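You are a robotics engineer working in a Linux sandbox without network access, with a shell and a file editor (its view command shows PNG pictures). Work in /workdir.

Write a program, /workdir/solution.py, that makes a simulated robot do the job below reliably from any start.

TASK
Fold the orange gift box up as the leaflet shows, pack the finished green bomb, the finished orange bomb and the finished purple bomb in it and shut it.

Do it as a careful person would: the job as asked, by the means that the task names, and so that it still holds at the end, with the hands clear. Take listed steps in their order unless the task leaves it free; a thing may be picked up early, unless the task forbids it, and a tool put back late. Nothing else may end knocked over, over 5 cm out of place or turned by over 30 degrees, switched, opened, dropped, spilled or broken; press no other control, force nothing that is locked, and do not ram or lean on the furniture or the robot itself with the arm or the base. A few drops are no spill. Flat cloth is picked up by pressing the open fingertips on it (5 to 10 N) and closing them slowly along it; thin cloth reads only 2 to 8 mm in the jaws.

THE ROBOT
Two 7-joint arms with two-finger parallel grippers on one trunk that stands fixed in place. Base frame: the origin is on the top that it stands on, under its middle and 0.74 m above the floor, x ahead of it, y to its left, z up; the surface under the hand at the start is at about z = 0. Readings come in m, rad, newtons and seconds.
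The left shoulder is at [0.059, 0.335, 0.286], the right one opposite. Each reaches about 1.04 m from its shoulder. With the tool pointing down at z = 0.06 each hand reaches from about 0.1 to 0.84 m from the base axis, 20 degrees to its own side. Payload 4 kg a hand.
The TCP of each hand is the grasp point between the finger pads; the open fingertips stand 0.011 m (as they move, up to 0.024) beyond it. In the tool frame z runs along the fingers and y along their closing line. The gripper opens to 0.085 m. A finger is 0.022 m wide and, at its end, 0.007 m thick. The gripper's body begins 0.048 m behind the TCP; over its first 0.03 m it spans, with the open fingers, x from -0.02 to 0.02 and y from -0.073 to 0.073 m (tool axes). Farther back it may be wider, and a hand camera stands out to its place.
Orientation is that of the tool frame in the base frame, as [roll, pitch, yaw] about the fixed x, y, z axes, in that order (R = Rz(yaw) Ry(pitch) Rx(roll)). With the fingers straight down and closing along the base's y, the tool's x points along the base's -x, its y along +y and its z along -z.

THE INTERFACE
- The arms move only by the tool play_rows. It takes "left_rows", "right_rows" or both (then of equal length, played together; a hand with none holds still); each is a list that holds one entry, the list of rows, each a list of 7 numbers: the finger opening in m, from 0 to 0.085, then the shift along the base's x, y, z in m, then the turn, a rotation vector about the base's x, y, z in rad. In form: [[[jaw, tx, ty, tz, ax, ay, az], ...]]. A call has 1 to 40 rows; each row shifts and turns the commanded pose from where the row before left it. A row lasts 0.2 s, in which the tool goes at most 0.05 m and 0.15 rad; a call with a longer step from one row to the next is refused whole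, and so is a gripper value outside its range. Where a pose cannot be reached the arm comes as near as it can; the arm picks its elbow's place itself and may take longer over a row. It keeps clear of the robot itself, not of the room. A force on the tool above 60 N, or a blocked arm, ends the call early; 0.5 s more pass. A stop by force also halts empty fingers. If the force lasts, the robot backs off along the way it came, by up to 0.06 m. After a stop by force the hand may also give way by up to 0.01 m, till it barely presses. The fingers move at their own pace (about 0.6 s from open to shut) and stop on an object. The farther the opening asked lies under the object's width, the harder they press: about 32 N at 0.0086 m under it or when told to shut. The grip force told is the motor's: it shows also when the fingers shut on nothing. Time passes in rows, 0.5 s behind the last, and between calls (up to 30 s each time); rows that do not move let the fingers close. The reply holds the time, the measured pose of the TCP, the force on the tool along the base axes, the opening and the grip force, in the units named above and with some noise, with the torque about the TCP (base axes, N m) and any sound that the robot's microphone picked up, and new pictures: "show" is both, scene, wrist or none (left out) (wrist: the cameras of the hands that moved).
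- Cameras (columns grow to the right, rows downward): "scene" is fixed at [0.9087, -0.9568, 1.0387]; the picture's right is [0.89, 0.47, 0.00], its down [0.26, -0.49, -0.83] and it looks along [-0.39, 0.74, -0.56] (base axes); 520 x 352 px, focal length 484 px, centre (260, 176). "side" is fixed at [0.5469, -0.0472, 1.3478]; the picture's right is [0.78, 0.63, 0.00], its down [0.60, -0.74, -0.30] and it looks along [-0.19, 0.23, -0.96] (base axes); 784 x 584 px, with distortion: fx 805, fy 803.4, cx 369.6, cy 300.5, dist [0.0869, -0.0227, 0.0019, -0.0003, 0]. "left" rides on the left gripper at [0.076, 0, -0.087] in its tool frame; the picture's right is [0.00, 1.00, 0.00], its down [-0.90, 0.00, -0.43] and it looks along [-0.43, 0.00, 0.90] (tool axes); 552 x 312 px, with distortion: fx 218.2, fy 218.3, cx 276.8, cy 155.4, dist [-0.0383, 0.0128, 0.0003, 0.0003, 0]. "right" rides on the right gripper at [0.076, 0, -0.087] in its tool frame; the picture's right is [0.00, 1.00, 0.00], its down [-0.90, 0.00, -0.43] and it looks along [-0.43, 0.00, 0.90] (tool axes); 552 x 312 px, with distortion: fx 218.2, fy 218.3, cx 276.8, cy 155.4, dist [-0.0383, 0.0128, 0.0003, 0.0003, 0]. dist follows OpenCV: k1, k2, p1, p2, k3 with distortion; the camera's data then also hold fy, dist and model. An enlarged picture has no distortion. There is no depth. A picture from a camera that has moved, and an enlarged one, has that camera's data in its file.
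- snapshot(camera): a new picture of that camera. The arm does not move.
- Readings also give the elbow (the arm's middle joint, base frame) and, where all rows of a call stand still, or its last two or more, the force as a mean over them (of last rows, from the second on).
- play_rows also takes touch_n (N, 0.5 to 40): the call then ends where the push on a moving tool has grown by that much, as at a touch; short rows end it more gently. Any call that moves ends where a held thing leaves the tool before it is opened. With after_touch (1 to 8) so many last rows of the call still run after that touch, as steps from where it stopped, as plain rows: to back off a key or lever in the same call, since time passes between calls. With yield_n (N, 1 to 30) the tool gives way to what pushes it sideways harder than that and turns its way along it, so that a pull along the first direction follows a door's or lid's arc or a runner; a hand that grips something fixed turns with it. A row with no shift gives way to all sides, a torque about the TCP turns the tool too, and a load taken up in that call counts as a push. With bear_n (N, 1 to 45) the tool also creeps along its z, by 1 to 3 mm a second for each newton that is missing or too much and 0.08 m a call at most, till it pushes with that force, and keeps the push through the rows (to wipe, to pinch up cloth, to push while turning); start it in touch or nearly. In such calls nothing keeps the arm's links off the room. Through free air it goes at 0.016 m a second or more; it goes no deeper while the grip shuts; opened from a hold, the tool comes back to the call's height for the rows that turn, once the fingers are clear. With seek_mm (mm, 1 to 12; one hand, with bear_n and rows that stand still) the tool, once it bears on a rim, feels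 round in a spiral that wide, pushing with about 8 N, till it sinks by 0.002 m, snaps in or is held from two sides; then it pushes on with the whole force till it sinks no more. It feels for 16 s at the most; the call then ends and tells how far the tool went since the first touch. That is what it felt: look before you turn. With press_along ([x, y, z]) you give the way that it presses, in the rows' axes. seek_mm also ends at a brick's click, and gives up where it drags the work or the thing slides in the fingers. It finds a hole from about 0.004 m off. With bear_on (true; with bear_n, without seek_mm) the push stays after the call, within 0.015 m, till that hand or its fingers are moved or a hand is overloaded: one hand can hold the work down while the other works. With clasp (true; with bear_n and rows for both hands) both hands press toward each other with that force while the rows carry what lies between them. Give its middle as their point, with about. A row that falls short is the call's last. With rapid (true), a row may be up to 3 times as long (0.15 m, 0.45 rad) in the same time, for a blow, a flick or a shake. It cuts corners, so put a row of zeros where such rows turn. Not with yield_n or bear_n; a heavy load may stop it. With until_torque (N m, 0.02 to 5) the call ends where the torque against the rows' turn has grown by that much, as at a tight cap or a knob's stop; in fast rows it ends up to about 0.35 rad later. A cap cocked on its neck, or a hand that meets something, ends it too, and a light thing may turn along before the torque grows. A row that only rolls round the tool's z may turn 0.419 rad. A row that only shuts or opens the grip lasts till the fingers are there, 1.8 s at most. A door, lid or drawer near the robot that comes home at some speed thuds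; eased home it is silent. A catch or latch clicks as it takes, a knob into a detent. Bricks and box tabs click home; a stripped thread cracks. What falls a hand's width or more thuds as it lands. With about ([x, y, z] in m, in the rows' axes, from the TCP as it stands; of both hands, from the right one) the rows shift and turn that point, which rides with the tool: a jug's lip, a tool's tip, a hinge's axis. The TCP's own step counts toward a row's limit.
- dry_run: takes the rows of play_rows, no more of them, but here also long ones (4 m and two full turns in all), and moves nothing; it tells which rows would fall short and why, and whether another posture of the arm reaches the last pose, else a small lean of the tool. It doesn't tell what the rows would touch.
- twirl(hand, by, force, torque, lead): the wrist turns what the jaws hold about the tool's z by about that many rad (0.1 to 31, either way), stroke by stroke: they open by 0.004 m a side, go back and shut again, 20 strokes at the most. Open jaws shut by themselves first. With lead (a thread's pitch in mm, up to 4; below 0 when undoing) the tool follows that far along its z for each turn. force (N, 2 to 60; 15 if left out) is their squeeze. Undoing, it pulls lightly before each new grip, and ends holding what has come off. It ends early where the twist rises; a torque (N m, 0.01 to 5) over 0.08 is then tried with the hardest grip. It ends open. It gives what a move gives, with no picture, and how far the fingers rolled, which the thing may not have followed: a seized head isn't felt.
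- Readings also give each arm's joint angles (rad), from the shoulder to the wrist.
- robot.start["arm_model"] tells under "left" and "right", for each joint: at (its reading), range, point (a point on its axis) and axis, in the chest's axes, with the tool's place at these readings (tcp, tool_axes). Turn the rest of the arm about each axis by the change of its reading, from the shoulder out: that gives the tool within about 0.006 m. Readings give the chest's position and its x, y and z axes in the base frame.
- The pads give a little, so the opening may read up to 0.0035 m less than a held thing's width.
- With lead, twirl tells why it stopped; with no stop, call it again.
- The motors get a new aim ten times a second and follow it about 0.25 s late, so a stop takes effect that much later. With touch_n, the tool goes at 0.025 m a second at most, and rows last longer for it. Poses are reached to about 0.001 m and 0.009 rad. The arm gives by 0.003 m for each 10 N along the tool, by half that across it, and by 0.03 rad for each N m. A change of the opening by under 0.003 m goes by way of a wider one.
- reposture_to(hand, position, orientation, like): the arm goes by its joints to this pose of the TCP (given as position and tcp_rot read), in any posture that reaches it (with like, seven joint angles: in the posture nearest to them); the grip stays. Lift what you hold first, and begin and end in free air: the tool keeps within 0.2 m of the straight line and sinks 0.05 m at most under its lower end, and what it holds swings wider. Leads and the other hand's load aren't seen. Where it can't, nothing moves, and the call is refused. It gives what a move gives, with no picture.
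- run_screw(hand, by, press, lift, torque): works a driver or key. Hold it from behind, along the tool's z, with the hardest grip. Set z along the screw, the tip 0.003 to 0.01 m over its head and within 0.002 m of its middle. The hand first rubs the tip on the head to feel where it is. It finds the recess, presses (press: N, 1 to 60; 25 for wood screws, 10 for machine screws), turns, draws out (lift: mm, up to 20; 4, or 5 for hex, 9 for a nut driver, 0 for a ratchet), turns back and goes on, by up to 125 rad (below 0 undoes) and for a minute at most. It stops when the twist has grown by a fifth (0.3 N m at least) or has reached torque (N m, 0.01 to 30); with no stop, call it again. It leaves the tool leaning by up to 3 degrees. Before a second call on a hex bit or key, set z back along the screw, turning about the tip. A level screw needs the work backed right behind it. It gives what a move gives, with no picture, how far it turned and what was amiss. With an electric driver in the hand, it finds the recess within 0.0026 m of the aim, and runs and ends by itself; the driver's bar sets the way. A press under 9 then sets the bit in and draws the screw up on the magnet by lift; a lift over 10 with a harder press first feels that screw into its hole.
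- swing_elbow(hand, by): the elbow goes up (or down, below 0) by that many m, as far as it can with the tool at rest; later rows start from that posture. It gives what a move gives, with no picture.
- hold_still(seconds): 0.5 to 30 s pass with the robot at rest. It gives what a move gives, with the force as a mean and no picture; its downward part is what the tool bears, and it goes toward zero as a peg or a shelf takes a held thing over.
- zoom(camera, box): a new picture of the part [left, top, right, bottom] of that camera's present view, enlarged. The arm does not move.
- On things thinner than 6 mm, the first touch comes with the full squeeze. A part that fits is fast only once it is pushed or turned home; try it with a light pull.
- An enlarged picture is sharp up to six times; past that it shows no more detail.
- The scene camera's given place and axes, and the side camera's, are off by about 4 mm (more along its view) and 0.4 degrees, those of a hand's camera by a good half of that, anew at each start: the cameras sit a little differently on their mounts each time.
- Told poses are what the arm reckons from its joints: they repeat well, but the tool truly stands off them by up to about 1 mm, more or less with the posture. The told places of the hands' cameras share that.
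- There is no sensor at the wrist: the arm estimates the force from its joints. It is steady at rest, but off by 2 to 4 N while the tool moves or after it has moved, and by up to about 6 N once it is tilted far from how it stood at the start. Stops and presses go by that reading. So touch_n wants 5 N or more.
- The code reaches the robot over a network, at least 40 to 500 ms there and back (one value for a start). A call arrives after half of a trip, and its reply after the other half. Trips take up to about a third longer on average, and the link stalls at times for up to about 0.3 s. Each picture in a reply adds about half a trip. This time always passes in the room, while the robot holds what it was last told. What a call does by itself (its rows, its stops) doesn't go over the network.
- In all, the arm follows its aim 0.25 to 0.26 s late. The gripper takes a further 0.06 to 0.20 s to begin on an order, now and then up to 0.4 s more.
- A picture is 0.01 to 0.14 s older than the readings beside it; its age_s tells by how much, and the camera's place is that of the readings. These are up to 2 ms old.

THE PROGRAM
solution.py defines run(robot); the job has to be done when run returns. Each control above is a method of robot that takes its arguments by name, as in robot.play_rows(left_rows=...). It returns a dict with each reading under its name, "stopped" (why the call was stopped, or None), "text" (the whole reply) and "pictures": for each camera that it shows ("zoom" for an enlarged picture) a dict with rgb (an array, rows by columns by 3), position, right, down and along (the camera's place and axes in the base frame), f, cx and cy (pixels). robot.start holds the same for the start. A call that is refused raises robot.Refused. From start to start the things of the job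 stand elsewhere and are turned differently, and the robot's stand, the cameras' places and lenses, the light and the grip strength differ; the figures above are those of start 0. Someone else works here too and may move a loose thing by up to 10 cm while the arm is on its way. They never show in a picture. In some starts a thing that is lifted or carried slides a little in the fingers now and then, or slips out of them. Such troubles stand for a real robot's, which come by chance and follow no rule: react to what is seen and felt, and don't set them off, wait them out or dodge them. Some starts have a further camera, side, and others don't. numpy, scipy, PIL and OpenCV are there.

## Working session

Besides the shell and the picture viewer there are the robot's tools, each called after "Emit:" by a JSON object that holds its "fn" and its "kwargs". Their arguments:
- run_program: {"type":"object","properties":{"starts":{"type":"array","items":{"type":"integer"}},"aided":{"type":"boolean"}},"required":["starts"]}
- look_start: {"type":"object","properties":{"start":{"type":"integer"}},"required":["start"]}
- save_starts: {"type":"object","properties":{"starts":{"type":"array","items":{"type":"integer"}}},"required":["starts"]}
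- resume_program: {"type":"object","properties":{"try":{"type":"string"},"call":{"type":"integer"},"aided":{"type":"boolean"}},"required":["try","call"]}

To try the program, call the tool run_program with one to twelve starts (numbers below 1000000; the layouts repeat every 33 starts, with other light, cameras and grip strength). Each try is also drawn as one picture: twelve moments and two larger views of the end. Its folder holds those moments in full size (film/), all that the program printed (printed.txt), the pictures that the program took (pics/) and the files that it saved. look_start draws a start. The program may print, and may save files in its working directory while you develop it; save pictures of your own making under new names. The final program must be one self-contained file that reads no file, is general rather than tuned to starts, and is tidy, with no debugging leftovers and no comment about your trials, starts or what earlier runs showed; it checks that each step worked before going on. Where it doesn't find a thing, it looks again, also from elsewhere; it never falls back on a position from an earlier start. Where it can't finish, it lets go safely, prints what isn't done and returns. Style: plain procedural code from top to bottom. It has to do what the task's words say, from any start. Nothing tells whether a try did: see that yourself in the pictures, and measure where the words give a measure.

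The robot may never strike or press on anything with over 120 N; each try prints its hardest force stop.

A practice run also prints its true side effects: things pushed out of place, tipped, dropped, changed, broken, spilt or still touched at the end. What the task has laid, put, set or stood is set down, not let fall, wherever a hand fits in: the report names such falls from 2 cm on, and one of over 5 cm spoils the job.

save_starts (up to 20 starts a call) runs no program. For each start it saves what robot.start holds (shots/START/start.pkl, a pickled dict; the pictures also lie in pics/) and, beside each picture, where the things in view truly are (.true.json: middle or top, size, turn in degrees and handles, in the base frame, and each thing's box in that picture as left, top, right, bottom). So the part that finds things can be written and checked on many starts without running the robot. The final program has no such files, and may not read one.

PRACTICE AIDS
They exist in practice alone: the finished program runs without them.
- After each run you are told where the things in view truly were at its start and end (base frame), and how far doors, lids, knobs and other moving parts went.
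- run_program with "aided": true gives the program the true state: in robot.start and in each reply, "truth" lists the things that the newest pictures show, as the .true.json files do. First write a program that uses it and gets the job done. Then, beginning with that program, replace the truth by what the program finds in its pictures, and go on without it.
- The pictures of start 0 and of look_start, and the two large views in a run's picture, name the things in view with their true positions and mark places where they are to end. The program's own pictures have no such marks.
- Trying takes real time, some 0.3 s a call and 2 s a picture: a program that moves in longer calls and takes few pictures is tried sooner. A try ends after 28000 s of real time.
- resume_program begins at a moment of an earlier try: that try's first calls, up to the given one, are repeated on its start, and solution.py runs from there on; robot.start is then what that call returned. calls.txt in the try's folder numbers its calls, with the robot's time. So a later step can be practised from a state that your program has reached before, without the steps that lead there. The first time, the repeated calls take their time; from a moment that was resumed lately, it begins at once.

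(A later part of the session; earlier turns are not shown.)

```bash
cd /workdir; cat src/d_place.py src/dev.py mk.sh last.sh; cat world.py plan0.py vis.py mont.py
```

```text
# ---------------------------------------------------------------- where to work

# Balls that cover a hand: x, y and the distance behind the fingertips in the tool frame, and the radius.
HAND_BALLS = np.array([[0, 0, 8, 13], [0, 0, 45, 28], [0, 42, 78, 24], [0, -42, 78, 24], [0, 0, 130, 45], [80, 0, 122, 24],
                       [55, 25, 172, 30], [55, -25, 172, 30], [0, 0, 230, 45], [0, 0, 333, 50]], float)


def rehearse(steps):
    """The poses, in the box's frame, that each side's hand takes in these steps, and the spots that are pressed on."""
    kept = S.box, S.aim, S.holder
    S.box, S.aim, S.rehearsal = (0, 0, 90), dict(S.aim), []
    for step, *arguments in steps:
        step(*arguments)
    poses = {side: [(to_box(key[arm(side)][0]), turn(z=-90) @ key[arm(side)][1], key[arm(side)][2])
                    for key in S.rehearsal if arm(side) in key] for side in (1, -1)}
    pressed = [to_box(key['pressed']) for key in S.rehearsal if 'pressed' in key]
    (S.box, S.aim, S.holder), S.rehearsal = kept, None
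    return poses, pressed


def thinned(rows, size):
    """One of the rows for each cell of that size."""
    return rows[np.unique(np.round(rows / size), axis=0, return_index=True)[1]]


def reach_margin(hand, tcp, fingers, camera):
    """How far, in mm or quarter degrees, an arm with its elbow up is from the limits of its elbow and wrist."""
    def dot(a, b):
        return (a * b).sum(-1, keepdims=True)

    reach = tcp - WRIST_BACK * fingers - SHOULDER[hand]
    length = np.sqrt(dot(reach, reach))
    out = reach / length
    up = [0, 0, 1] - out * out[..., 2:]
    run = np.clip((UPPER_ARM ** 2 - FOREARM ** 2 + length ** 2) / (2 * length), -UPPER_ARM, UPPER_ARM)
    forearm = (reach - run * out - up * np.sqrt((UPPER_ARM ** 2 - run ** 2) / dot(up, up))) / FOREARM
    bend = np.degrees(np.arccos(np.clip(dot(forearm, fingers), -1, 1)))
    roll = np.degrees(np.arccos(np.clip(dot(forearm, camera) / (sin(bend) + 1e-6), -1, 1)))
    return np.min([length - 250, 720 - length, 4 * (112 - bend), 4 * (bend - 8), 4 * (168 - roll)], 0)[..., 0]


def clearance(x, y, z, radius, obstacles):
    """How far balls stay from the obstacles."""
    return np.min([np.maximum(on_map(distance, x, y), z - height) - radius for distance, height in obstacles], 0).min(-1)


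def margins(boxes, rehearsed, card, least=-np.inf):
    """For each pose of the box, the least room that the arms, the hands and the card have; -inf once it is under `least`."""
    poses, pressed = rehearsed
    margin = np.full(len(boxes), 99.)

    def limit(room):
        open_ = np.flatnonzero(margin > -np.inf)
        if len(open_):
            margin[open_] = np.minimum(margin[open_], room(boxes[open_]))
            margin[margin < least] = -np.inf

    def turned(vectors, boxes, shift):
        x, y = placed_at(vectors, boxes * [shift, shift, 1])
        return np.stack([x, y, np.broadcast_to(vectors[:, 2], x.shape)], -1)

    support = np.array([[90, 25, 0], [-90, 25, 0], [90, -25, 0], [-90, -25, 0]] + pressed)
    limit(lambda boxes: on_map(S.table, *placed_at(support, boxes)).min(-1) - 5)
    limit(lambda boxes: clearance(*placed_at(card, boxes), card[:, 2], 5, S.things))
    for side in (1, -1):
        if not poses[side]:
            continue
        wrists = thinned(np.array([[*tcp, *(300 * axes[:, 2]), *(100 * axes[:, 0])] for tcp, axes, _ in poses[side]]), 40)
        balls = thinned(np.concatenate([np.c_[tcp + (HAND_BALLS[:, :3] * [1, 1, -1] + [0, 0, 24]) @ axes.T, HAND_BALLS[:, 3]]
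                                        for tcp, axes, _ in poses[side]]), 20)
        for hand in HANDS:
            def room(boxes):
                mine = (side * sin(boxes[:, 2]) > 0) == (hand == 'left')
                reach = np.full(len(boxes), 99.)
                reach[mine] = reach_margin(hand, turned(wrists[:, :3], boxes[mine], 1), turned(wrists[:, 3:6] / 300, boxes[mine], 0),
                                           turned(wrists[:, 6:] / 100, boxes[mine], 0)).min(-1)
                return reach
            limit(room)
        limit(lambda boxes: clearance(*placed_at(balls, boxes), balls[:, 2], balls[:, 3], S.things + S.robot_parts))
    return margin
# ---- development only
import builtins
np.set_printoptions(precision=1,suppress=True,linewidth=200)
_log=open('log.txt','w'); T={}; ONLY=[]; CAM={}
def log(*a): builtins.print(*a,file=_log); _log.flush()
def dbg_note(r):
    for l in (r.get('text') or '').split('\n'):
        if 'click' in l or 'thud' in l or 'crack' in l: log('  SOUND',l[:200])
    t=r.get('truth')
    if t:
        if isinstance(t,dict): t=t.get('things',t)
        for x in t: T[x['name'].replace('orange gift box ','')]=x
    return r
def dbg_stop(why):
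    if 'changed by' not in why or 'other arm' in why: log('  STOP',why[:200], [l for l in S.last['text'].split('\n') if 'short' in l][0][:300] if 'reach' in why else '')
def A(): return {''.join(w[0] for w in k.split()).upper():v['now'] for k,v in T.items() if 'now' in v and (not ONLY or ''.join(w[0] for w in k.split()).upper() in ONLY)}
def brief():
    if 'orange gift box' not in T: return ''
    b=T['orange gift box']
    return f"[{b['centre'][0]*1000:.0f} {b['centre'][1]*1000:.0f} {b['yaw']:.0f}"+(f" t{b['tilt']}" if b['tilt'] else '')+'] '+' '.join(f'{k}={v:.0f}' for k,v in sorted(A().items()) if abs(v)>1.5)
def dbg(t,h=None,q=False):
    s=''
    if h:
        s=f"{h[0]} {tip(h).round(0)} F{force(h).round(0)} g{measured(h)[2]:.0f}".replace('. ',' ').replace('.]',']')
        if q: s+=' q'+str(np.degrees(S.last[h+'_joint angles']).round().astype(int))
    log(t,' '.join(s.split()),brief())
def true_box():
    t=T['orange gift box']; S.box=np.array([t['centre'][0]*1000,t['centre'][1]*1000,t['yaw']],float)
def dbg_all():
    r=dbg_note(S.robot.snapshot(camera='side')); CAM['side']=r['pictures']['side']
def dbg_look(X=0,Y=0,Z=60,half=200,cam='scene'):
    if cam not in CAM: CAM[cam]=(S.robot.start.get('pictures') or {}).get(cam) or S.robot.snapshot(camera=cam)['pictures'][cam]
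    c=CAM[cam]; P=to_world([X,Y,Z])/1000-c['position']; z=P@c['along']
    u=c['cx']+c['f']*(P@c['right'])/z; v=c['cy']+c['f']*(P@c['down'])/z
    H,W=c['rgb'].shape[:2]; a=half/1000*c['f']/z; b=a*H/W
    dbg_note(S.robot.zoom(camera=cam,box=[int(max(0,u-a)),int(max(0,v-b)),int(min(W,u+a)),int(min(H,v+b))]))
def dbg_view(*a,**k): pass
def dbg_save(n): pass
LOCAL=False
def dbg_quiet():
    if not LOCAL: S.robot.zoom(camera='left',box=[270,0,280,6])
#!/bin/bash
# development build: sources + dev helpers + experiment
cat src/[a-y]_*.py src/dev.py "$@" > solution.py; python3 -m py_compile solution.py
#!/bin/bash
r=$(ls -d runs/* | tail -1); echo $r; cat $r/log.txt 2>/dev/null | tail -${N:-100} | cut -c1-${W:-600}; grep -A12 Traceback $r/printed.txt | tail -8
rm -f v/a.png; ls $r/pics/*${P:-zoom}.png 2>/dev/null| grep -v /000_ | tail -${M:-12} > /tmp/pl; [ -s /tmp/pl ] && python3 mont.py v/a.png ${1:-3} ${2:-1} $(cat /tmp/pl)
true
"""true layouts for offline planning"""
import json,glob,numpy as np
def loadG():
    G={}; exec(''.join(open(f).read() for f in sorted(glob.glob('src/[a-y]_*.py'))),G)
    for k in 'dbg dbg_note dbg_stop dbg_view dbg_look log'.split(): G[k]=lambda *a,**k:None
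    return G
TAB={int(k):v for k,v in json.load(open('tables.json')).items()}
TAB.update({2:[0,432,-660],23:[0,476,-404],28:[-45,372,-505],29:[-45,372,-505],18:[0,730,-500],30:[0,730,-520]})
def truth(s):
    d={}
    for f in glob.glob(f'shots/{s}/pics/*.true.json'):
        for t in json.load(open(f))['things']: d[t['name']]=t
    return d
def setup(G,s):
    S=G['S']; d=truth(s); X,Y=G['MAP_X'],G['MAP_Y']; cos,sin=G['cos'],G['sin']
    def rect(cx,cy,a,hu,hv): return (abs((X-cx)*cos(a)+(Y-cy)*sin(a))<hu)&(abs(-(X-cx)*sin(a)+(Y-cy)*cos(a))<hv)
    a,e,v0=TAB[s][:3]; a=round(a/45)*45; u,v=e-400,v0+550
    S.table=-G['distance_from'](rect(u*cos(a)-v*sin(a),u*sin(a)+v*cos(a),a,400,550))
    B={c:1000*np.array(d[f'finished {c} bomb']['centre']) for c in('green','orange','purple')}; S.bombs=B; w=B['purple']-B['green']
    S.things=[(np.min([G['disc'](*p[:2],30) for p in B.values()],0),74),(G['distance_from'](rect(*B['orange'][:2],G['angle_of'](*w[:2]),140,60)),13)]
    if s in(18,30): cx,cy,a={18:(571,-46,-104),30:(568,135,-94)}[s]; S.things.append((G['distance_from'](rect(cx,cy,a,265,90)),280))
    S.robot_parts=[(np.minimum(np.minimum(G['disc'](60,330,55),G['disc'](60,-330,55)),G['disc'](0,0,35)),400)]
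    b=d['orange gift box']; S.box=np.array([1000*b['centre'][0],1000*b['centre'][1],b['yaw']])
    for h in G['HANDS']: S.aim[h]=G['ready'](1)
    S.last={h+k:v for h in G['HANDS'] for k,v in(('_position',[0,0,0]),('_tcp_rot',[0,0,0]),('_finger_gap',0))}
from world import *; import time,sys
G=loadG(); globals().update({k:v for k,v in G.items() if not k.startswith('__')})
def card(*states): return thinned(np.concatenate([along_outline(o,25)[0] for a in states for o,n in folded(a).values()]),20)
W={'front':90,'back':90}; TR={**W,**{(k,s):90 for k in('outer','top','inner') for s in(1,-1)}}
def phases(s): return dict(
 walls=([(hold_back_wall,-s),(crease_front_wall,-s,6),(crease_back_wall,-s),(hold_side_flap,s),(stand_back_wall,s),(fold_back_wall,s,159),(fold_front_wall,s,158)],card({},{'back':155,'lid':-10})),
 ears=([(hold_floor,s),(fold_ears,s,{1:165,-1:165}),(square_walls,s)],card(W)),
 side=([(hold_floor,s,36,16,4),(crease_side,s,7),(roll_side,s)],card(W)),
 wing=([(hold_floor,s,22,50),(fold_wing,s,175)],card(TR)),
 tuck=([(hold_floor,s,22,50),(crease_tuck,s)],card(TR)),
 shut=([(tuck_in,s,-28,45),(press_lid,s),(leave_backstop,s)],card(TR)))
grid=np.stack(np.meshgrid(np.arange(130,520,15.),np.arange(-360,361,20.),np.arange(-175,180,10.)),-1).reshape(-1,3)
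for n in map(int,sys.argv[1:]):
    setup(G,n); out=f'{n}:'; t=time.time()
    for ph in phases(1):
        for s in(1,-1):
            steps,c=phases(s)[ph]; m=margins(grid,rehearse(steps),c,-40); i=np.argmax(np.minimum(m,30)-abs(grid[:,2]-90)*.02)
            out+=f" {ph if s>0 else '/'} {m[i]:.0f}@{','.join(str(int(v)) for v in grid[i])}"
    print(out,'%.0fs'%(time.time()-t),flush=True)
import numpy as np, cv2, json, glob
def load(f):
    c=json.load(open(f.replace('.png','.json')))
    for k in ('position','right','down','along'): c[k]=np.array(c[k])
    c['rgb']=cv2.imread(f)[:,:,::-1].copy(); return c
def proj(c,P):
    P=np.asarray(P)-c['position']; z=P@c['along']
    x=P@c['right']/z; y=P@c['down']/z
    if 'dist' in c:
        k1,k2,p1,p2,k3=c['dist']; r=x*x+y*y; s=1+k1*r+k2*r*r+k3*r**3
        x,y=x*s+2*p1*x*y+p2*(r+2*x*x),y*s+p1*(r+2*y*y)+2*p2*x*y
    return np.stack([c['cx']+c['f']*x,c['cy']+c.get('fy',c['f'])*y],-1)
def rect(c,o,yaw,xr,yr,res,z=0.0025):
    X,Y=np.meshgrid(np.arange(xr[0],xr[1],res),np.arange(yr[1],yr[0],-res))
    cs,sn=np.cos(yaw),np.sin(yaw)
    P=np.stack([o[0]+cs*X-sn*Y,o[1]+sn*X+cs*Y,np.full_like(X,z)],-1)
    uv=proj(c,P).astype(np.float32)-.5
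    return cv2.remap(c['rgb'],uv[...,0],uv[...,1],cv2.INTER_CUBIC)
import cv2,sys,numpy as np
def mont(files,out,cols=3,scale=1.0,labels=None):
    ims=[cv2.imread(f) if isinstance(f,str) else f for f in files]
    if len({i.shape for i in ims})>1: ims=[cv2.resize(i,(520,int(i.shape[0]*520/i.shape[1])),interpolation=cv2.INTER_AREA) for i in ims]
    h=max(i.shape[0] for i in ims); w=max(i.shape[1] for i in ims)
    rows=(len(ims)+cols-1)//cols
    M=np.zeros((rows*h,cols*w,3),np.uint8)
    for k,i in enumerate(ims):
        i=i.copy()
        lab=labels[k] if labels else (files[k][-28:] if isinstance(files[k],str) else str(k))
        cv2.putText(i,lab,(3,14),0,0.45,(0,255,255),1)
        M[(k//cols)*h:(k//cols)*h+i.shape[0],(k%cols)*w:(k%cols)*w+i.shape[1]]=i
    if scale!=1: M=cv2.resize(M,None,fx=scale,fy=scale,interpolation=cv2.INTER_AREA if scale<1 else cv2.INTER_CUBIC)
    cv2.imwrite(out,M)
if __name__=='__main__':
    mont(sys.argv[4:],sys.argv[1],int(sys.argv[2]),float(sys.argv[3]))
```

```bash
cd /workdir; cat loc.py; wc -l sim.py; cat sim.py | head -150; cat t7.py; cat old/f_shut_045.py | head -60
```

```text
"""usage: python3 loc.py exp.py  - runs an experiment on the local replica; exp may define SIM=dict(...)"""
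import sys,glob,time,sim,numpy as np,cv2
from mont import mont
def load(exp):
    G={}; exec(''.join(open(f).read() for f in sorted(glob.glob('src/[a-y]_*.py'))+['src/dev.py',exp]),G); G['LOCAL']=True
    S=G['S']; ims=[]; labs=[]; G['IMS']=ims,labs; lab=['']
    def log(*a):
        if G.get('QUIET'): return
        c=S.robot.contacts(); lab[0]=str(a[0]); print(*a,'|',c) if not G.get('NOCON') else print(*a)
    def look(X=0,Y=0,Z=60,half=200,cam=None,az=-60,el=25):
        if not G.get('QUIET'): ims.append(S.robot.draw(G['to_world']([X,Y,Z]),half,S.box[2]+az,el)); labs.append(lab[0])
    G.update(log=log,dbg_look=look,dbg_view=look,dbg_all=lambda:None,dbg_save=lambda n:S.robot.save(n)); return G
if __name__=='__main__':
    G=load(sys.argv[1]); t=time.time()
    try:
        if 'local' in G: G['local'](sim)
        else: G['run'](sim.Robot(**G.get('SIM',{})))
    finally:
        ims,labs=G['IMS']; print('sim %.0fs real %.0fs'%(G['S'].robot.d.time,time.time()-t))
        if ims: mont(ims,'v/b.png',min(5,len(ims)),1,labs)
156 sim.py
"""Local replica: box blank + two floating 2F-85 hands, with the robot's play_rows interface."""
import mujoco, numpy as np, cv2, pickle
from scipy.spatial.transform import Rotation as Rot
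from scipy.spatial import ConvexHull
meshes={}
def f(v,k=1e-3): return ' '.join(f'{x*k:.6g}' for x in np.ravel(v))
def mesh(name,pts,extra=''):
    meshes[name]=np.array(pts,float); return f'<geom name="{name}" type="mesh" mesh="{name}" {extra}/>'
def box(name,lo,hi,extra=''):
    lo,hi=np.array(lo,float),np.array(hi,float)
    return f'<geom name="{name}" type="box" pos="{f((lo+hi)/2)}" size="{f(abs(hi-lo)/2)}" {extra}/>'
CARD='class="card"'; HINGES={}
def panel(name,org,par,axis,L,shape,kids=''):
    o=np.array([*org,0.]); HINGES[name]=.4*L/208
    if len(shape)==2: g=box(name,np.array([*shape[0],-1.25])-o,np.array([*shape[1],1.25])-o,CARD)
    else: g=mesh(name,[np.array([*p,z])-o for p in shape for z in(-1.25,1.25)],CARD)
    return f'<body name="{name}" pos="{f(o-[*par,0])}"><joint name="{name}" axis="{f(axis,1)}" stiffness="{HINGES[name]}" damping=".004" armature="2e-5"/>{g}{kids}</body>'
def blank():
    b=''
    def ears(t,n): return ''.join(panel(c+n+'E',(s*104,t*51),(0,t*51),(0,-s,0),63,[(s*x,t*y) for x,y in((104,54),(151.5,54),(151.5,102),(130,117),(104,117))]) for s,c in((1,'R'),(-1,'L')))
    b+=panel('FW',(0,-51),(0,0),(-1,0,0),208,[(-104,-119),(104,-51)],ears(-1,'F'))
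    w=''.join(panel(c+'LW',(s*96.3,119.2),(0,119.2),(0,-s,0),91,[(s*x,y) for x,y in((96.3,123),(104,123),(128,129),(148,146),(158,165),(158,193),(99,214),(96.3,214))]) for s,c in((1,'R'),(-1,'L')))
    tk=panel('TF',(0,218.1),(0,119.2),(1,0,0),188,[(s*x,y) for s in(1,-1) for x,y in((94,218.1),(94,260),(87.5,275.5),(72,282))])
    b+=panel('BW',(0,51),(0,0),(1,0,0),208,[(-104,51),(104,119.2)],ears(1,'B')+panel('L',(0,119.2),(0,51),(1,0,0),197,[(-98.5,119.2),(98.5,218.1)],w+tk))
    for s,c in((1,'R'),(-1,'L')):
        i=panel(c+'IW',(s*181.4,0),(s*175.5,0),(0,-s,0),98,[(s*181.4,49),(s*181.4,-49),(s*248.5,46),(s*248.5,-46)])
        b+=panel(c+'OW',(s*107,0),(0,0),(0,-s,0),105,[(s*107,-52.5),(s*175.5,52.5)],panel(c+'WT',(s*175.5,0),(s*107,0),(0,-s,0),105,[(s*175.5,-49),(s*181.4,49)],i))
    return box('base',(-107,-51,-1.25),(107,51,1.25),CARD)+b
def hand(h):
    Z=138.5; H='class="hand"'; o=''; eq=''
    def prism(n,yz,org,w,e=H): return mesh(n,[(x,s*(y-org[0]),z-org[1]) for y,z in yz for x in(-w,w)],e)
    for s,c in((1,'+'),(-1,'-')):
        n=h+c; J=f'axis="{s} 0 0" damping=".05" armature=".003"'
        fo=(50.2,104.9)
        o+=f'<body pos="{f((0,s*13.2,60.9-Z))}"><joint name="{n}a" range="-5 {np.degrees(th(0))}" solreflimit=".004 1" solimplimit=".99 .999 .001" {J}/>'+prism(n+'link',[(9,65),(17,57),(54,101),(46,109)],(13.2,60.9),19.5)
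        o+=f'<body pos="{f((0,s*37,44))}"><joint name="{n}b" {J}/>'+box(n+'pad',(-11,s*(42.7-fo[0]),111.9-fo[1]),(11,s*(49.7-fo[0]),149.4-fo[1]),'class="hand" friction=".45"')
        o+=prism(n+'fol',[(49.7,143),(55.5,142),(57,122),(70.7,107),(73,98),(68,93),(47,100),(49.7,112)],fo,10.5)+'</body></body>'
        o+=f'<body pos="{f((0,s*30.6,54.9-Z))}"><joint name="{n}c" {J}/>'+prism(n+'drv',[(26,49),(26,61),(68,57),(66,44)],(30.6,54.9),12)+prism(n+'cpl',[(56,51),(68,48),(73,100),(63,100)],(30.6,54.9),9)+'</body>'
        eq+=f'<joint joint1="{n}b" joint2="{n}a" polycoef="0 -1 0 0 0" solref=".004 1" solimp=".99 .999 .001"/><joint joint1="{n}c" joint2="{n}a" solref=".004 1" solimp=".99 .999 .001"/>'
    eq+=f'<joint joint1="{h}-a" joint2="{h}+a" solref=".004 1" solimp=".99 .999 .001"/>'
    a=lambda v:24-v
    o+=box(h+'palm',(-20,-38,a(115)),(20,38,a(72+16)),H)+mesh(h+'body',[(39*np.cos(t),39*np.sin(t),z) for t in np.arange(10)*.6283 for z in(a(110),a(340))],H)
    o+=box(h+'cube',(-55,-17,a(145)),(-20,17,a(105)),H)+box(h+'cam',(62,-15,a(140)),(98,15,a(103)),H)+box(h+'vis',(38,-48,a(195)),(75,48,a(150)),H)
    j=''.join(f'<joint name="{h}{k}" type="slide" axis="{ax}" stiffness="2600" damping="90"/>' for k,ax in zip('xyz',('1 0 0','0 1 0','0 0 1')))
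    return f'<body name="{h}" gravcomp="1"><inertial pos="0 0 0" mass="1" diaginertia=".005 .005 .005"/>{j}<joint name="{h}r" type="ball" stiffness="33" damping="1"/>{o}</body>',eq
def build(mu):
    meshes['bomb']=np.array([(np.sqrt(784-z*z)*np.cos(t),np.sqrt(784-z*z)*np.sin(t),z-2) for z in(-24,-15,-5,5,15,23,27.5) for t in np.arange(14)*.4488])
    hl,el=hand('l'); hr,er=hand('r'); b=blank()
    bombs=''.join(f'<body name="bomb{i}" pos="{-1-i*.1} 0 .026"><freejoint/><geom name="bomb{i}" type="mesh" mesh="bomb" mass=".045" contype="8" conaffinity="15"/></body>' for i in range(3))
    xml=f'''<mujoco><option timestep=".002" integrator="implicitfast" cone="elliptic" impratio="10" noslip_iterations="3"><flag multiccd="enable"/></option>
<default><geom solref=".005 1" solimp=".95 .99 .0005"/><default class="card"><geom density="220" friction="{mu}" contype="1" conaffinity="15"/></default><default class="hand"><geom priority="1" density="30" friction=".45" contype="2" conaffinity="13"/></default></default>
<asset>{''.join(f'<mesh name="{n}" vertex="{f(v)}"/>' for n,v in meshes.items())}</asset>
<worldbody><geom name="table" type="plane" size="2 2 .1" friction="{mu}" contype="4" conaffinity="11"/><body name="base" pos="0 0 .00125"><freejoint/>{b}</body>{hl}{hr}{bombs}</worldbody><equality>{el}{er}</equality>
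<actuator><position name="l" joint="l+a" kp="12" kv=".2" forcerange="-3.6 3.6"/><position name="r" joint="r+a" kp="12" kv=".2" forcerange="-3.6 3.6"/></actuator></mujoco>'''
    return mujoco.MjModel.from_xml_string(xml)
def th(g): return np.arcsin(37/57.49)-np.arcsin((g*500-5.7)/57.49)
def gp(t): return (57.49*np.sin(np.arcsin(37/57.49)-t)+5.7)/500
NAMES=dict(FW='front wall',BW='back wall',L='lid',TF='tuck flap',**{c+k:n+' '+v for c,n in(('R','right'),('L','left')) for k,v in dict(FE='front ear',BE='back ear',LW='lid wing',OW='outer wall',WT='wall top',IW='inner wall').items()})
class Robot:
    class Refused(Exception): pass
    def __init__(s,box=(344,-185.5,91),rest=None,mu=.5,state=None,gain=.55,packed=False):
        s.m=m=build(mu); s.d=d=mujoco.MjData(m); s.gain=gain; s.seen={}; s.frames=[]; s.bear={}
        d.qpos[:2]=np.array(box[:2])/1000; d.qpos[3:7]=Rot.from_euler('z',box[2],degrees=True).as_quat(scalar_first=True)
        s.adr=np.array([m.joint(n).qposadr[0] for n in HINGES]); n=len(s.adr); s.anchor=np.zeros(n); s.dirn=np.zeros(n); s.fast=np.zeros(n); s.slow=np.zeros(n); s.latched=set(); s.peak=np.full(n,.175); s.jid=[m.joint(k).id for k in HINGES]; s.k=np.array(list(HINGES.values()))
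        for k,v in (rest or {}).items():
            i=list(HINGES).index(k); s.fast[i]=d.qpos[s.adr[i]]=np.radians(v); s.dirn[i]=np.sign(v); s.peak[i]=abs(s.fast[i])/.58+.175
            if k[1:]=='IW' and v==90: s.latched.add(k[0])
        m.qpos_spring[s.adr]=s.fast
        if packed:
            for i,X in enumerate((-59,0,59)):
                a=m.body(f'bomb{i}').jntadr[0]; a=m.jnt_qposadr[a]; d.qpos[a:a+3]=np.array([*box[:2],0])/1000+Rot.from_euler('z',box[2],degrees=True).apply([X/1000,.006,.0286])
        s.aim={h:[np.array([.35,y,.35]),Rot.from_matrix([[1,0,0],[0,-1,0],[0,0,-1]]),0.] for h,y in(('l',.3),('r',-.5))}
        for h in 'lr':
            s.drive(h,*s.aim[h]); a=m.joint(h+'x').qposadr[0]; d.qpos[a:a+7]=m.qpos_spring[a:a+7]
        if state: s.load(state)
        s.advance(.3); s.start=s.reply(); s.start['pictures']={}
    def save(s,n): pickle.dump((s.d.qpos,s.m.qpos_spring,s.anchor,s.dirn,s.fast,s.slow,s.aim,s.bear,s.latched,s.peak),open(f'/tmp/st_{n}.pkl','wb'))
    def load(s,n):
        s.d.qpos[:],s.m.qpos_spring[:],s.anchor,s.dirn,s.fast,s.slow,s.aim,s.bear,s.latched,s.peak=pickle.load(open(f'/tmp/st_{n}.pkl','rb'))
        for h in 'lr': s.drive(h,*s.aim[h])
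    def drive(s,h,p,R,g):
        a=s.m.joint(h+'x').qposadr[0]; s.m.qpos_spring[a:a+3]=p; s.m.qpos_spring[a+3:a+7]=R.as_quat(scalar_first=True); s.d.ctrl['lr'.index(h)]=th(g)+(.3 if g<.0003 else 0)
    def pose(s,h):
        a=s.m.joint(h+'x').qposadr[0]; q=s.d.qpos; return q[a:a+3].copy(),Rot.from_quat(q[a+3:a+7],scalar_first=True)
    def force(s,h):
        a=s.m.joint(h+'x').qposadr[0]; v=s.m.joint(h+'x').dofadr[0]; return 2600*(s.d.qpos[a:a+3]-s.m.qpos_spring[a:a+3])+90*s.d.qvel[v:v+3]
    def advance(s,t):
        m,d=s.m,s.d
        for _ in range(round(t/.02)):
            mujoco.mj_step(m,d,10); q=d.qpos[s.adr]; r=s.fast+s.slow; e=q-r; y=np.radians(10)
            rev=(e*s.dirn<-np.radians(8))|((s.dirn==0)&(abs(e)>y)); s.anchor[rev]=r[rev]; s.fast[rev]=r[rev]; s.slow[rev]=0; s.dirn[rev]=np.sign(e[rev])
            over=np.maximum((q-s.anchor)*s.dirn-y,0); s.fast=s.anchor+s.dirn*np.maximum((s.fast-s.anchor)*s.dirn,s.gain*over)
            s.slow+=s.dirn*np.maximum(s.anchor*s.dirn+(s.gain+.11)*over-(s.fast+s.slow)*s.dirn,0)*.02/12
            m.qpos_spring[s.adr]=s.fast+s.slow; s.peak=np.maximum(s.peak,abs(q)); m.jnt_stiffness[s.jid]=s.k*np.maximum(.95,.6/(.45*s.peak+.55*y))
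            for c in 'RL':
                i=[list(HINGES).index(c+k) for k in('OW','WT','IW')]
                if c not in s.latched and abs(np.degrees(q[i].sum())-270)<4 and abs(np.degrees(q[i[0]])-90)<6: s.latched.add(c)
                if c in s.latched: m.qpos_spring[s.adr[i]]=np.pi/2; m.jnt_stiffness[[m.joint(c+k).id for k in('OW','WT','IW')]]=3
        F=np.zeros(6); now={}
        for i in range(d.ncon):
            a,b=sorted(m.geom(g).name for g in d.contact[i].geom)
            if 'table' in(a,b) and a[0] not in 'lr': continue
            mujoco.mj_contactForce(m,d,i,F); now[a+':'+b]=now.get(a+':'+b,0)+F[0]
        for k,v in now.items(): s.seen[k]=max(s.seen.get(k,0),v)
    def contacts(s):
        o=' '.join(f'{k}={v:.0f}' for k,v in s.seen.items() if v>.5); s.seen={}; return o
    def reply(s,stopped=None):
        r=dict(stopped=stopped,text='',clock=s.d.time); d=s.d
        for h in('left','right'):
            p,R=s.pose(h[0]); r.update({h+'_position':p,h+'_tcp_rot':R.as_euler('xyz'),h+'_contact_force':s.force(h[0]),h+'_finger_gap':max(0,gp(d.joint(h[0]+'+a').qpos[0])),h+'_joint angles':[0]*7,h+'_grip_force':d.actuator(h[0]).force[0]/.114})
        M=d.body('base').xmat.reshape(3,3)
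        r['truth']=[dict(name='orange gift box',centre=d.qpos[:3].copy(),yaw=np.degrees(np.arctan2(M[1,0],M[0,0])),tilt=int(np.degrees(np.arccos(min(1,M[2,2])))))]+[dict(name=NAMES[n],now=np.degrees(d.qpos[a])) for n,a in zip(HINGES,s.adr)]
        return r
    def play_rows(s,left_rows=None,right_rows=None,touch_n=None,bear_n=None,bear_on=False,press_along=None,**kw):
        rows={h:r[0] for h,r in(('l',left_rows),('r',right_rows)) if r}; F0={h:s.force(h) for h in rows}; stop=None
        for h in 'lr':
            if h in rows: s.bear.pop(h,None)
            elif h not in s.bear: s.aim[h][:2]=s.pose(h); s.drive(h,*s.aim[h])
        for i in range(len(next(iter(rows.values())))):
            for k in range(10):
                for h in rows:
                    r=rows[h][i]; a=s.aim[h]; assert np.linalg.norm(r[1:4])<=.0501 and np.linalg.norm(r[4:])<=.1501
                    a[0]=a[0]+np.array(r[1:4])/10; a[1]=Rot.from_rotvec(np.array(r[4:])/10)*a[1]; a[2]+=np.clip((r[0]-a[2])/(10-k),-.0028,.0028)
                    if bear_n: u=np.array(press_along,float); a[0]=a[0]+u*np.clip(bear_n+s.force(h)@u,-20,20)*2e-5
                    s.drive(h,*a)
                    D=1000*np.linalg.norm(a[0]-.3095*a[1].as_matrix()[:,2]-[.06,.33 if h=='l' else -.33,.286])
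                    if D<250 or D>700: s.seen['!REACH'+h]=min(D,s.seen.get('!REACH'+h,999))
                s.advance(.02)
                for h in rows:
                    if np.linalg.norm(s.force(h))>60: stop='the force passed its limit'
                    if touch_n and np.linalg.norm(s.force(h)-F0[h])>touch_n: stop='force changed by'
                if stop: break
            if stop: break
        if stop:
            for h in rows: s.aim[h][:2]=s.pose(h); s.drive(h,*s.aim[h])
        else:
            for h in rows: s.aim[h][2]=rows[h][-1][0]; s.drive(h,*s.aim[h])
        if bear_on: s.bear.update({h:1 for h in rows})
        s.advance(.5); return s.reply(stop)
    def hold_still(s,seconds): s.advance(seconds); return s.reply()
    def draw(s,centre,half,az,el,size=300):
        m,d=s.m,s.d; az,el=np.radians([az,el]); v=np.array([np.cos(az)*np.cos(el),np.sin(az)*np.cos(el),np.sin(el)]); r=np.array([-np.sin(az),np.cos(az),0]); u=np.cross(v,r)
        B=np.array([r,-u,v]); im=np.full((size,size,3),235,np.uint8); zb=np.full((size,size),-9e9); k=size/2/half; gy,gx=np.mgrid[:size,:size]
        for g in range(1,m.ngeom):
            z=m.geom_size[g]; n=m.geom(g).name
            if m.geom_type[g]==7: i=m.geom_dataid[g]; P=m.mesh_vert[m.mesh_vertadr[i]:][:m.mesh_vertnum[i]]
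            elif m.geom_type[g]==5: P=np.array([(z[0]*np.cos(t),z[0]*np.sin(t),e*z[1]) for t in np.arange(12)*.5236 for e in(1,-1)])
            else: P=np.array([(a,b,c) for a in(1,-1) for b in(1,-1) for c in(1,-1)])*z
            Q=((P@d.geom_xmat[g].reshape(3,3).T+d.geom_xpos[g])*1000-centre)@B.T*k+[size/2,size/2,0]
            col=np.array((200,120,90) if n[0]=='l' else (90,170,90) if n[0]=='r' else (160,60,160) if 'bomb' in n else (40,130,240) if n[-1] not in 'E' and n[1:]!='LW' else (40,200,240)); H=ConvexHull(Q)
def pick(hand,p,yaw,z):
    down=lambda h,g:world_pose([p[0],p[1],h],pointing_down(yaw),g)
    move(hand,[down(200,80),down(110,80)])
    move(hand,[down(z,80),(down(z,60),3)]); dbg('at',hand)
    s=''
    for g in np.arange(55,42,-1.):
        move(hand,[(shifted(S.aim[hand],gap=g),3)]); s+=f"{g:.0f}:{measured(hand)[2]:.1f}/{S.last[hand+'_grip_force']} "
        if S.last[hand+'_grip_force']>3: break
    log(s)
    move(hand,[(shifted(S.aim[hand],dz=15),3),shifted(S.aim[hand],dz=110)],carrying=True); log('lifted',round(measured(hand)[2],2),S.last[hand+'_grip_force']); bombs()
    dbg_note(S.robot.snapshot(camera=hand))
    return g
def bombs():
    log(' '.join(f"{k.split()[1]} {to_box(1000*np.array(v['centre'])).round(0)} t{v['tilt']}" for k,v in T.items() if 'bomb' in k))
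def run(robot):
    begin(robot); dbg_note(robot.start); L,R=HANDS; S.box=np.array([352,-194,91.]); ONLY.extend('BW FW L TF RLW LLW'.split())
    play([{L:world_pose([380,480,300],pointing_down(10)),R:at(-1,0,-100,260)}]); dbg_all(); true_box()
    dbg_look(*to_box([185,124,38]),70)
    for c,side in (('green',1),('orange',-1),('purple',0)):
        p=1000*np.array(T[f'finished {c} bomb']['centre'])
        g=pick(R,p,S.box[2]-90+30,12+22)
        put=lambda Y,Z,gap=g:at(1,side*15,Y,Z,gap=gap)
        move(R,[put(-110,145),put(-8,135),put(-3,60)],carrying=True); dbg('over',R)
        move(R,[(put(-3,25),6)],carrying=True); dbg('down',R); bombs()
        move(R,[(put(-3,25,g+5),3),put(-8,135,g+5)]); dbg('up',R); bombs()
        if side:
            push=lambda X,Z:at(side,X,0,Z,y=-7)
            move(R,[push(-25,135),push(-25,16),(push(39,16),10),push(25,16),push(0,135)]); dbg('pushed',R); bombs()
        move(R,[at(1,0,-110,160)]); dbg_all(); bombs()
    dbg_look(0,0,60,130,'side')
    play([{L:at(1,220,-60,200),R:at(-1,220,-60,200)}]); dbg_all(); true_box()
    shut_lid(1,L,R,-28,45); wait(10); dbg_all(); dbg('end'); bombs(); dbg_look(0,0,50,150)


# ---------------------------------------------------------------- shutting

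def fold_wing(side, hand, top=175):
    """Sweep a wing of the lid forward and press it over, so that it stays turned inward."""
    def pose(X, Y):
        return at(side, X, Y, 112, lean=52, fwd=10)

    def push(a):
        along, off = 47, 11 * abs(cos(a)) + 4.5 * abs(sin(a)) + 1.25
        return pose(96.3 + along * cos(a) + off * sin(a), 51 - along * sin(a) + off * cos(a))

    move(hand, [pose(200, 0), pose(195, 95), pose(150, 95)] + [push(a) for a in range(-20, top + 1, 13)])
    wait(5)
    dbg('wing', hand)
    dbg_view(60 * side, 0, 100, 140, az=-70, el=50)
    move(hand, [push(a) for a in range(top - 13, 70, -13)] + [pose(200, -10)])
    dbg('wing in', hand)


def crease_tuck(side, hand, back=58, forward=35):
    """Take the tuck loosely between the fingers and bend it forward while the lid goes back."""
    def grip(lid, a, gap=0., s=14):
        axes = turn(z=S.box[2]) @ turn(x=a) @ turn(y=side * 15) @ pointing_down(0 if side > 0 else 180)
        return world_pose(to_world([side * 42, 51 - 98.9 * sin(lid) - s * sin(a), 69.45 + 98.9 * cos(lid) + s * cos(a)]), axes, gap)

    move(hand, [at(side, 200, -10, 260, lean=15), grip(0, 0, 50, 85), grip(0, 0, 50), (grip(0, 0), 5)])
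    move(hand, [grip(-back * t, forward * t) for t in np.linspace(0.05, 1, 20)])
    dbg('bent', hand, 1)
    dbg_view(0, 50, 100, 180, az=0, el=10)
    wait(12)
    rest = 0.5
    move(hand, [grip(-back * t, forward * t) for t in np.linspace(0.95, rest, 8)]
         + [(grip(-back * rest, forward * rest, 50), 4), grip(-back * rest, forward * rest, 50, 85), at(side, 200, -10, 260, lean=15)])
    dbg('tuck creased', hand)


def shut_lid(side, pusher, stopper, lid0, tuck0):
    """Lay the lid down by its tuck, bent in so far that it passes inside the front wall, then press the lid home."""
    def on_tuck(a):
        """The fingertip on the tuck's end and then on its outer face, while the tuck points a degrees from upright."""
        tuck = np.interp(a, [lid0 + tuck0, 60, 90, 140], [tuck0, 75, 93, 121])
        lid, fwd = a - tuck, np.interp(a, [40, 110, 160, 180], [-28, 0, 8, 3])
        s, x = (63, 10) if a - fwd < 90 else (42, -11)
        Y = 53 - 98.9 * sin(lid) - s * sin(a) + 1.25 * cos(a)
        Z = 69.45 + 98.9 * cos(lid) + s * cos(a) + 1.25 * sin(a)
        return at(side, -50, Y, max(Z, 70.5), lean=5, fwd=fwd, x=x)

    def stop(X, Y):
        return at(-side, X, Y, 44, lean=62, fwd=-11, x=11)

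    play([{pusher: at(side, 200, -40, 260), stopper: at(-side, 200, -20, 90, lean=58)}, {pusher: at(side, -50, 0, 270, lean=5), stopper: stop(160, 66)}])
    move(pusher, [shifted(on_tuck(lid0 + tuck0 - 12), dz=40)] + [(on_tuck(lid0 + tuck0 - a), 2) for a in (12, 8, 4, 0)]
         + [on_tuck(a) for a in np.arange(lid0 + tuck0 + 3, 60, 3)])
    dbg('60', pusher)
    move(pusher, [on_tuck(a) for a in np.arange(60, 100, 3)])
    dbg('upright', pusher)
    play([{pusher: on_tuck(100), stopper: stop(66, 66)}, {stopper: stop(66, 53), 'rows': 5}])
    for first, last in ((102, 140), (140, 167), (168, 178), (178, 188)):
```

```bash
cd /workdir; python3 mont.py v/a.png 2 1.3 runs/048_start7/pics/007_left.png runs/048_start7/pics/008_right.png runs/048_start25/pics/007_left.png runs/048_start25/pics/008_right.png runs/048_start18/pics/007_left.png runs/048_start18/pics/008_right.png; cat runs/048_start7/pics/007_left.json; ls runs/048_start7/pics/
```

```text
{"position": [0.5156, 0.1797, 0.5104], "right": [0.0045, -1.0, 0.001], "down": [-0.904, -0.0036, 0.4275], "along": [-0.4275, -0.003, -0.904], "f": 218.2, "cx": 276.8, "cy": 155.4, "fy": 218.3, "dist": [-0.0383, 0.0128, 0.0003, 0.0003, 0], "model": "radial", "age_s": 0.03}000_left.json
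000_left.png
000_right.json
000_right.png
000_scene.json
000_scene.png
000_side.json
000_side.png
001_side.json
001_side.png
007_left.json
007_left.png
008_right.json
008_right.png
010_left.json
010_left.png
011_right.json
011_right.png
043_zoom.json
043_zoom.png
```

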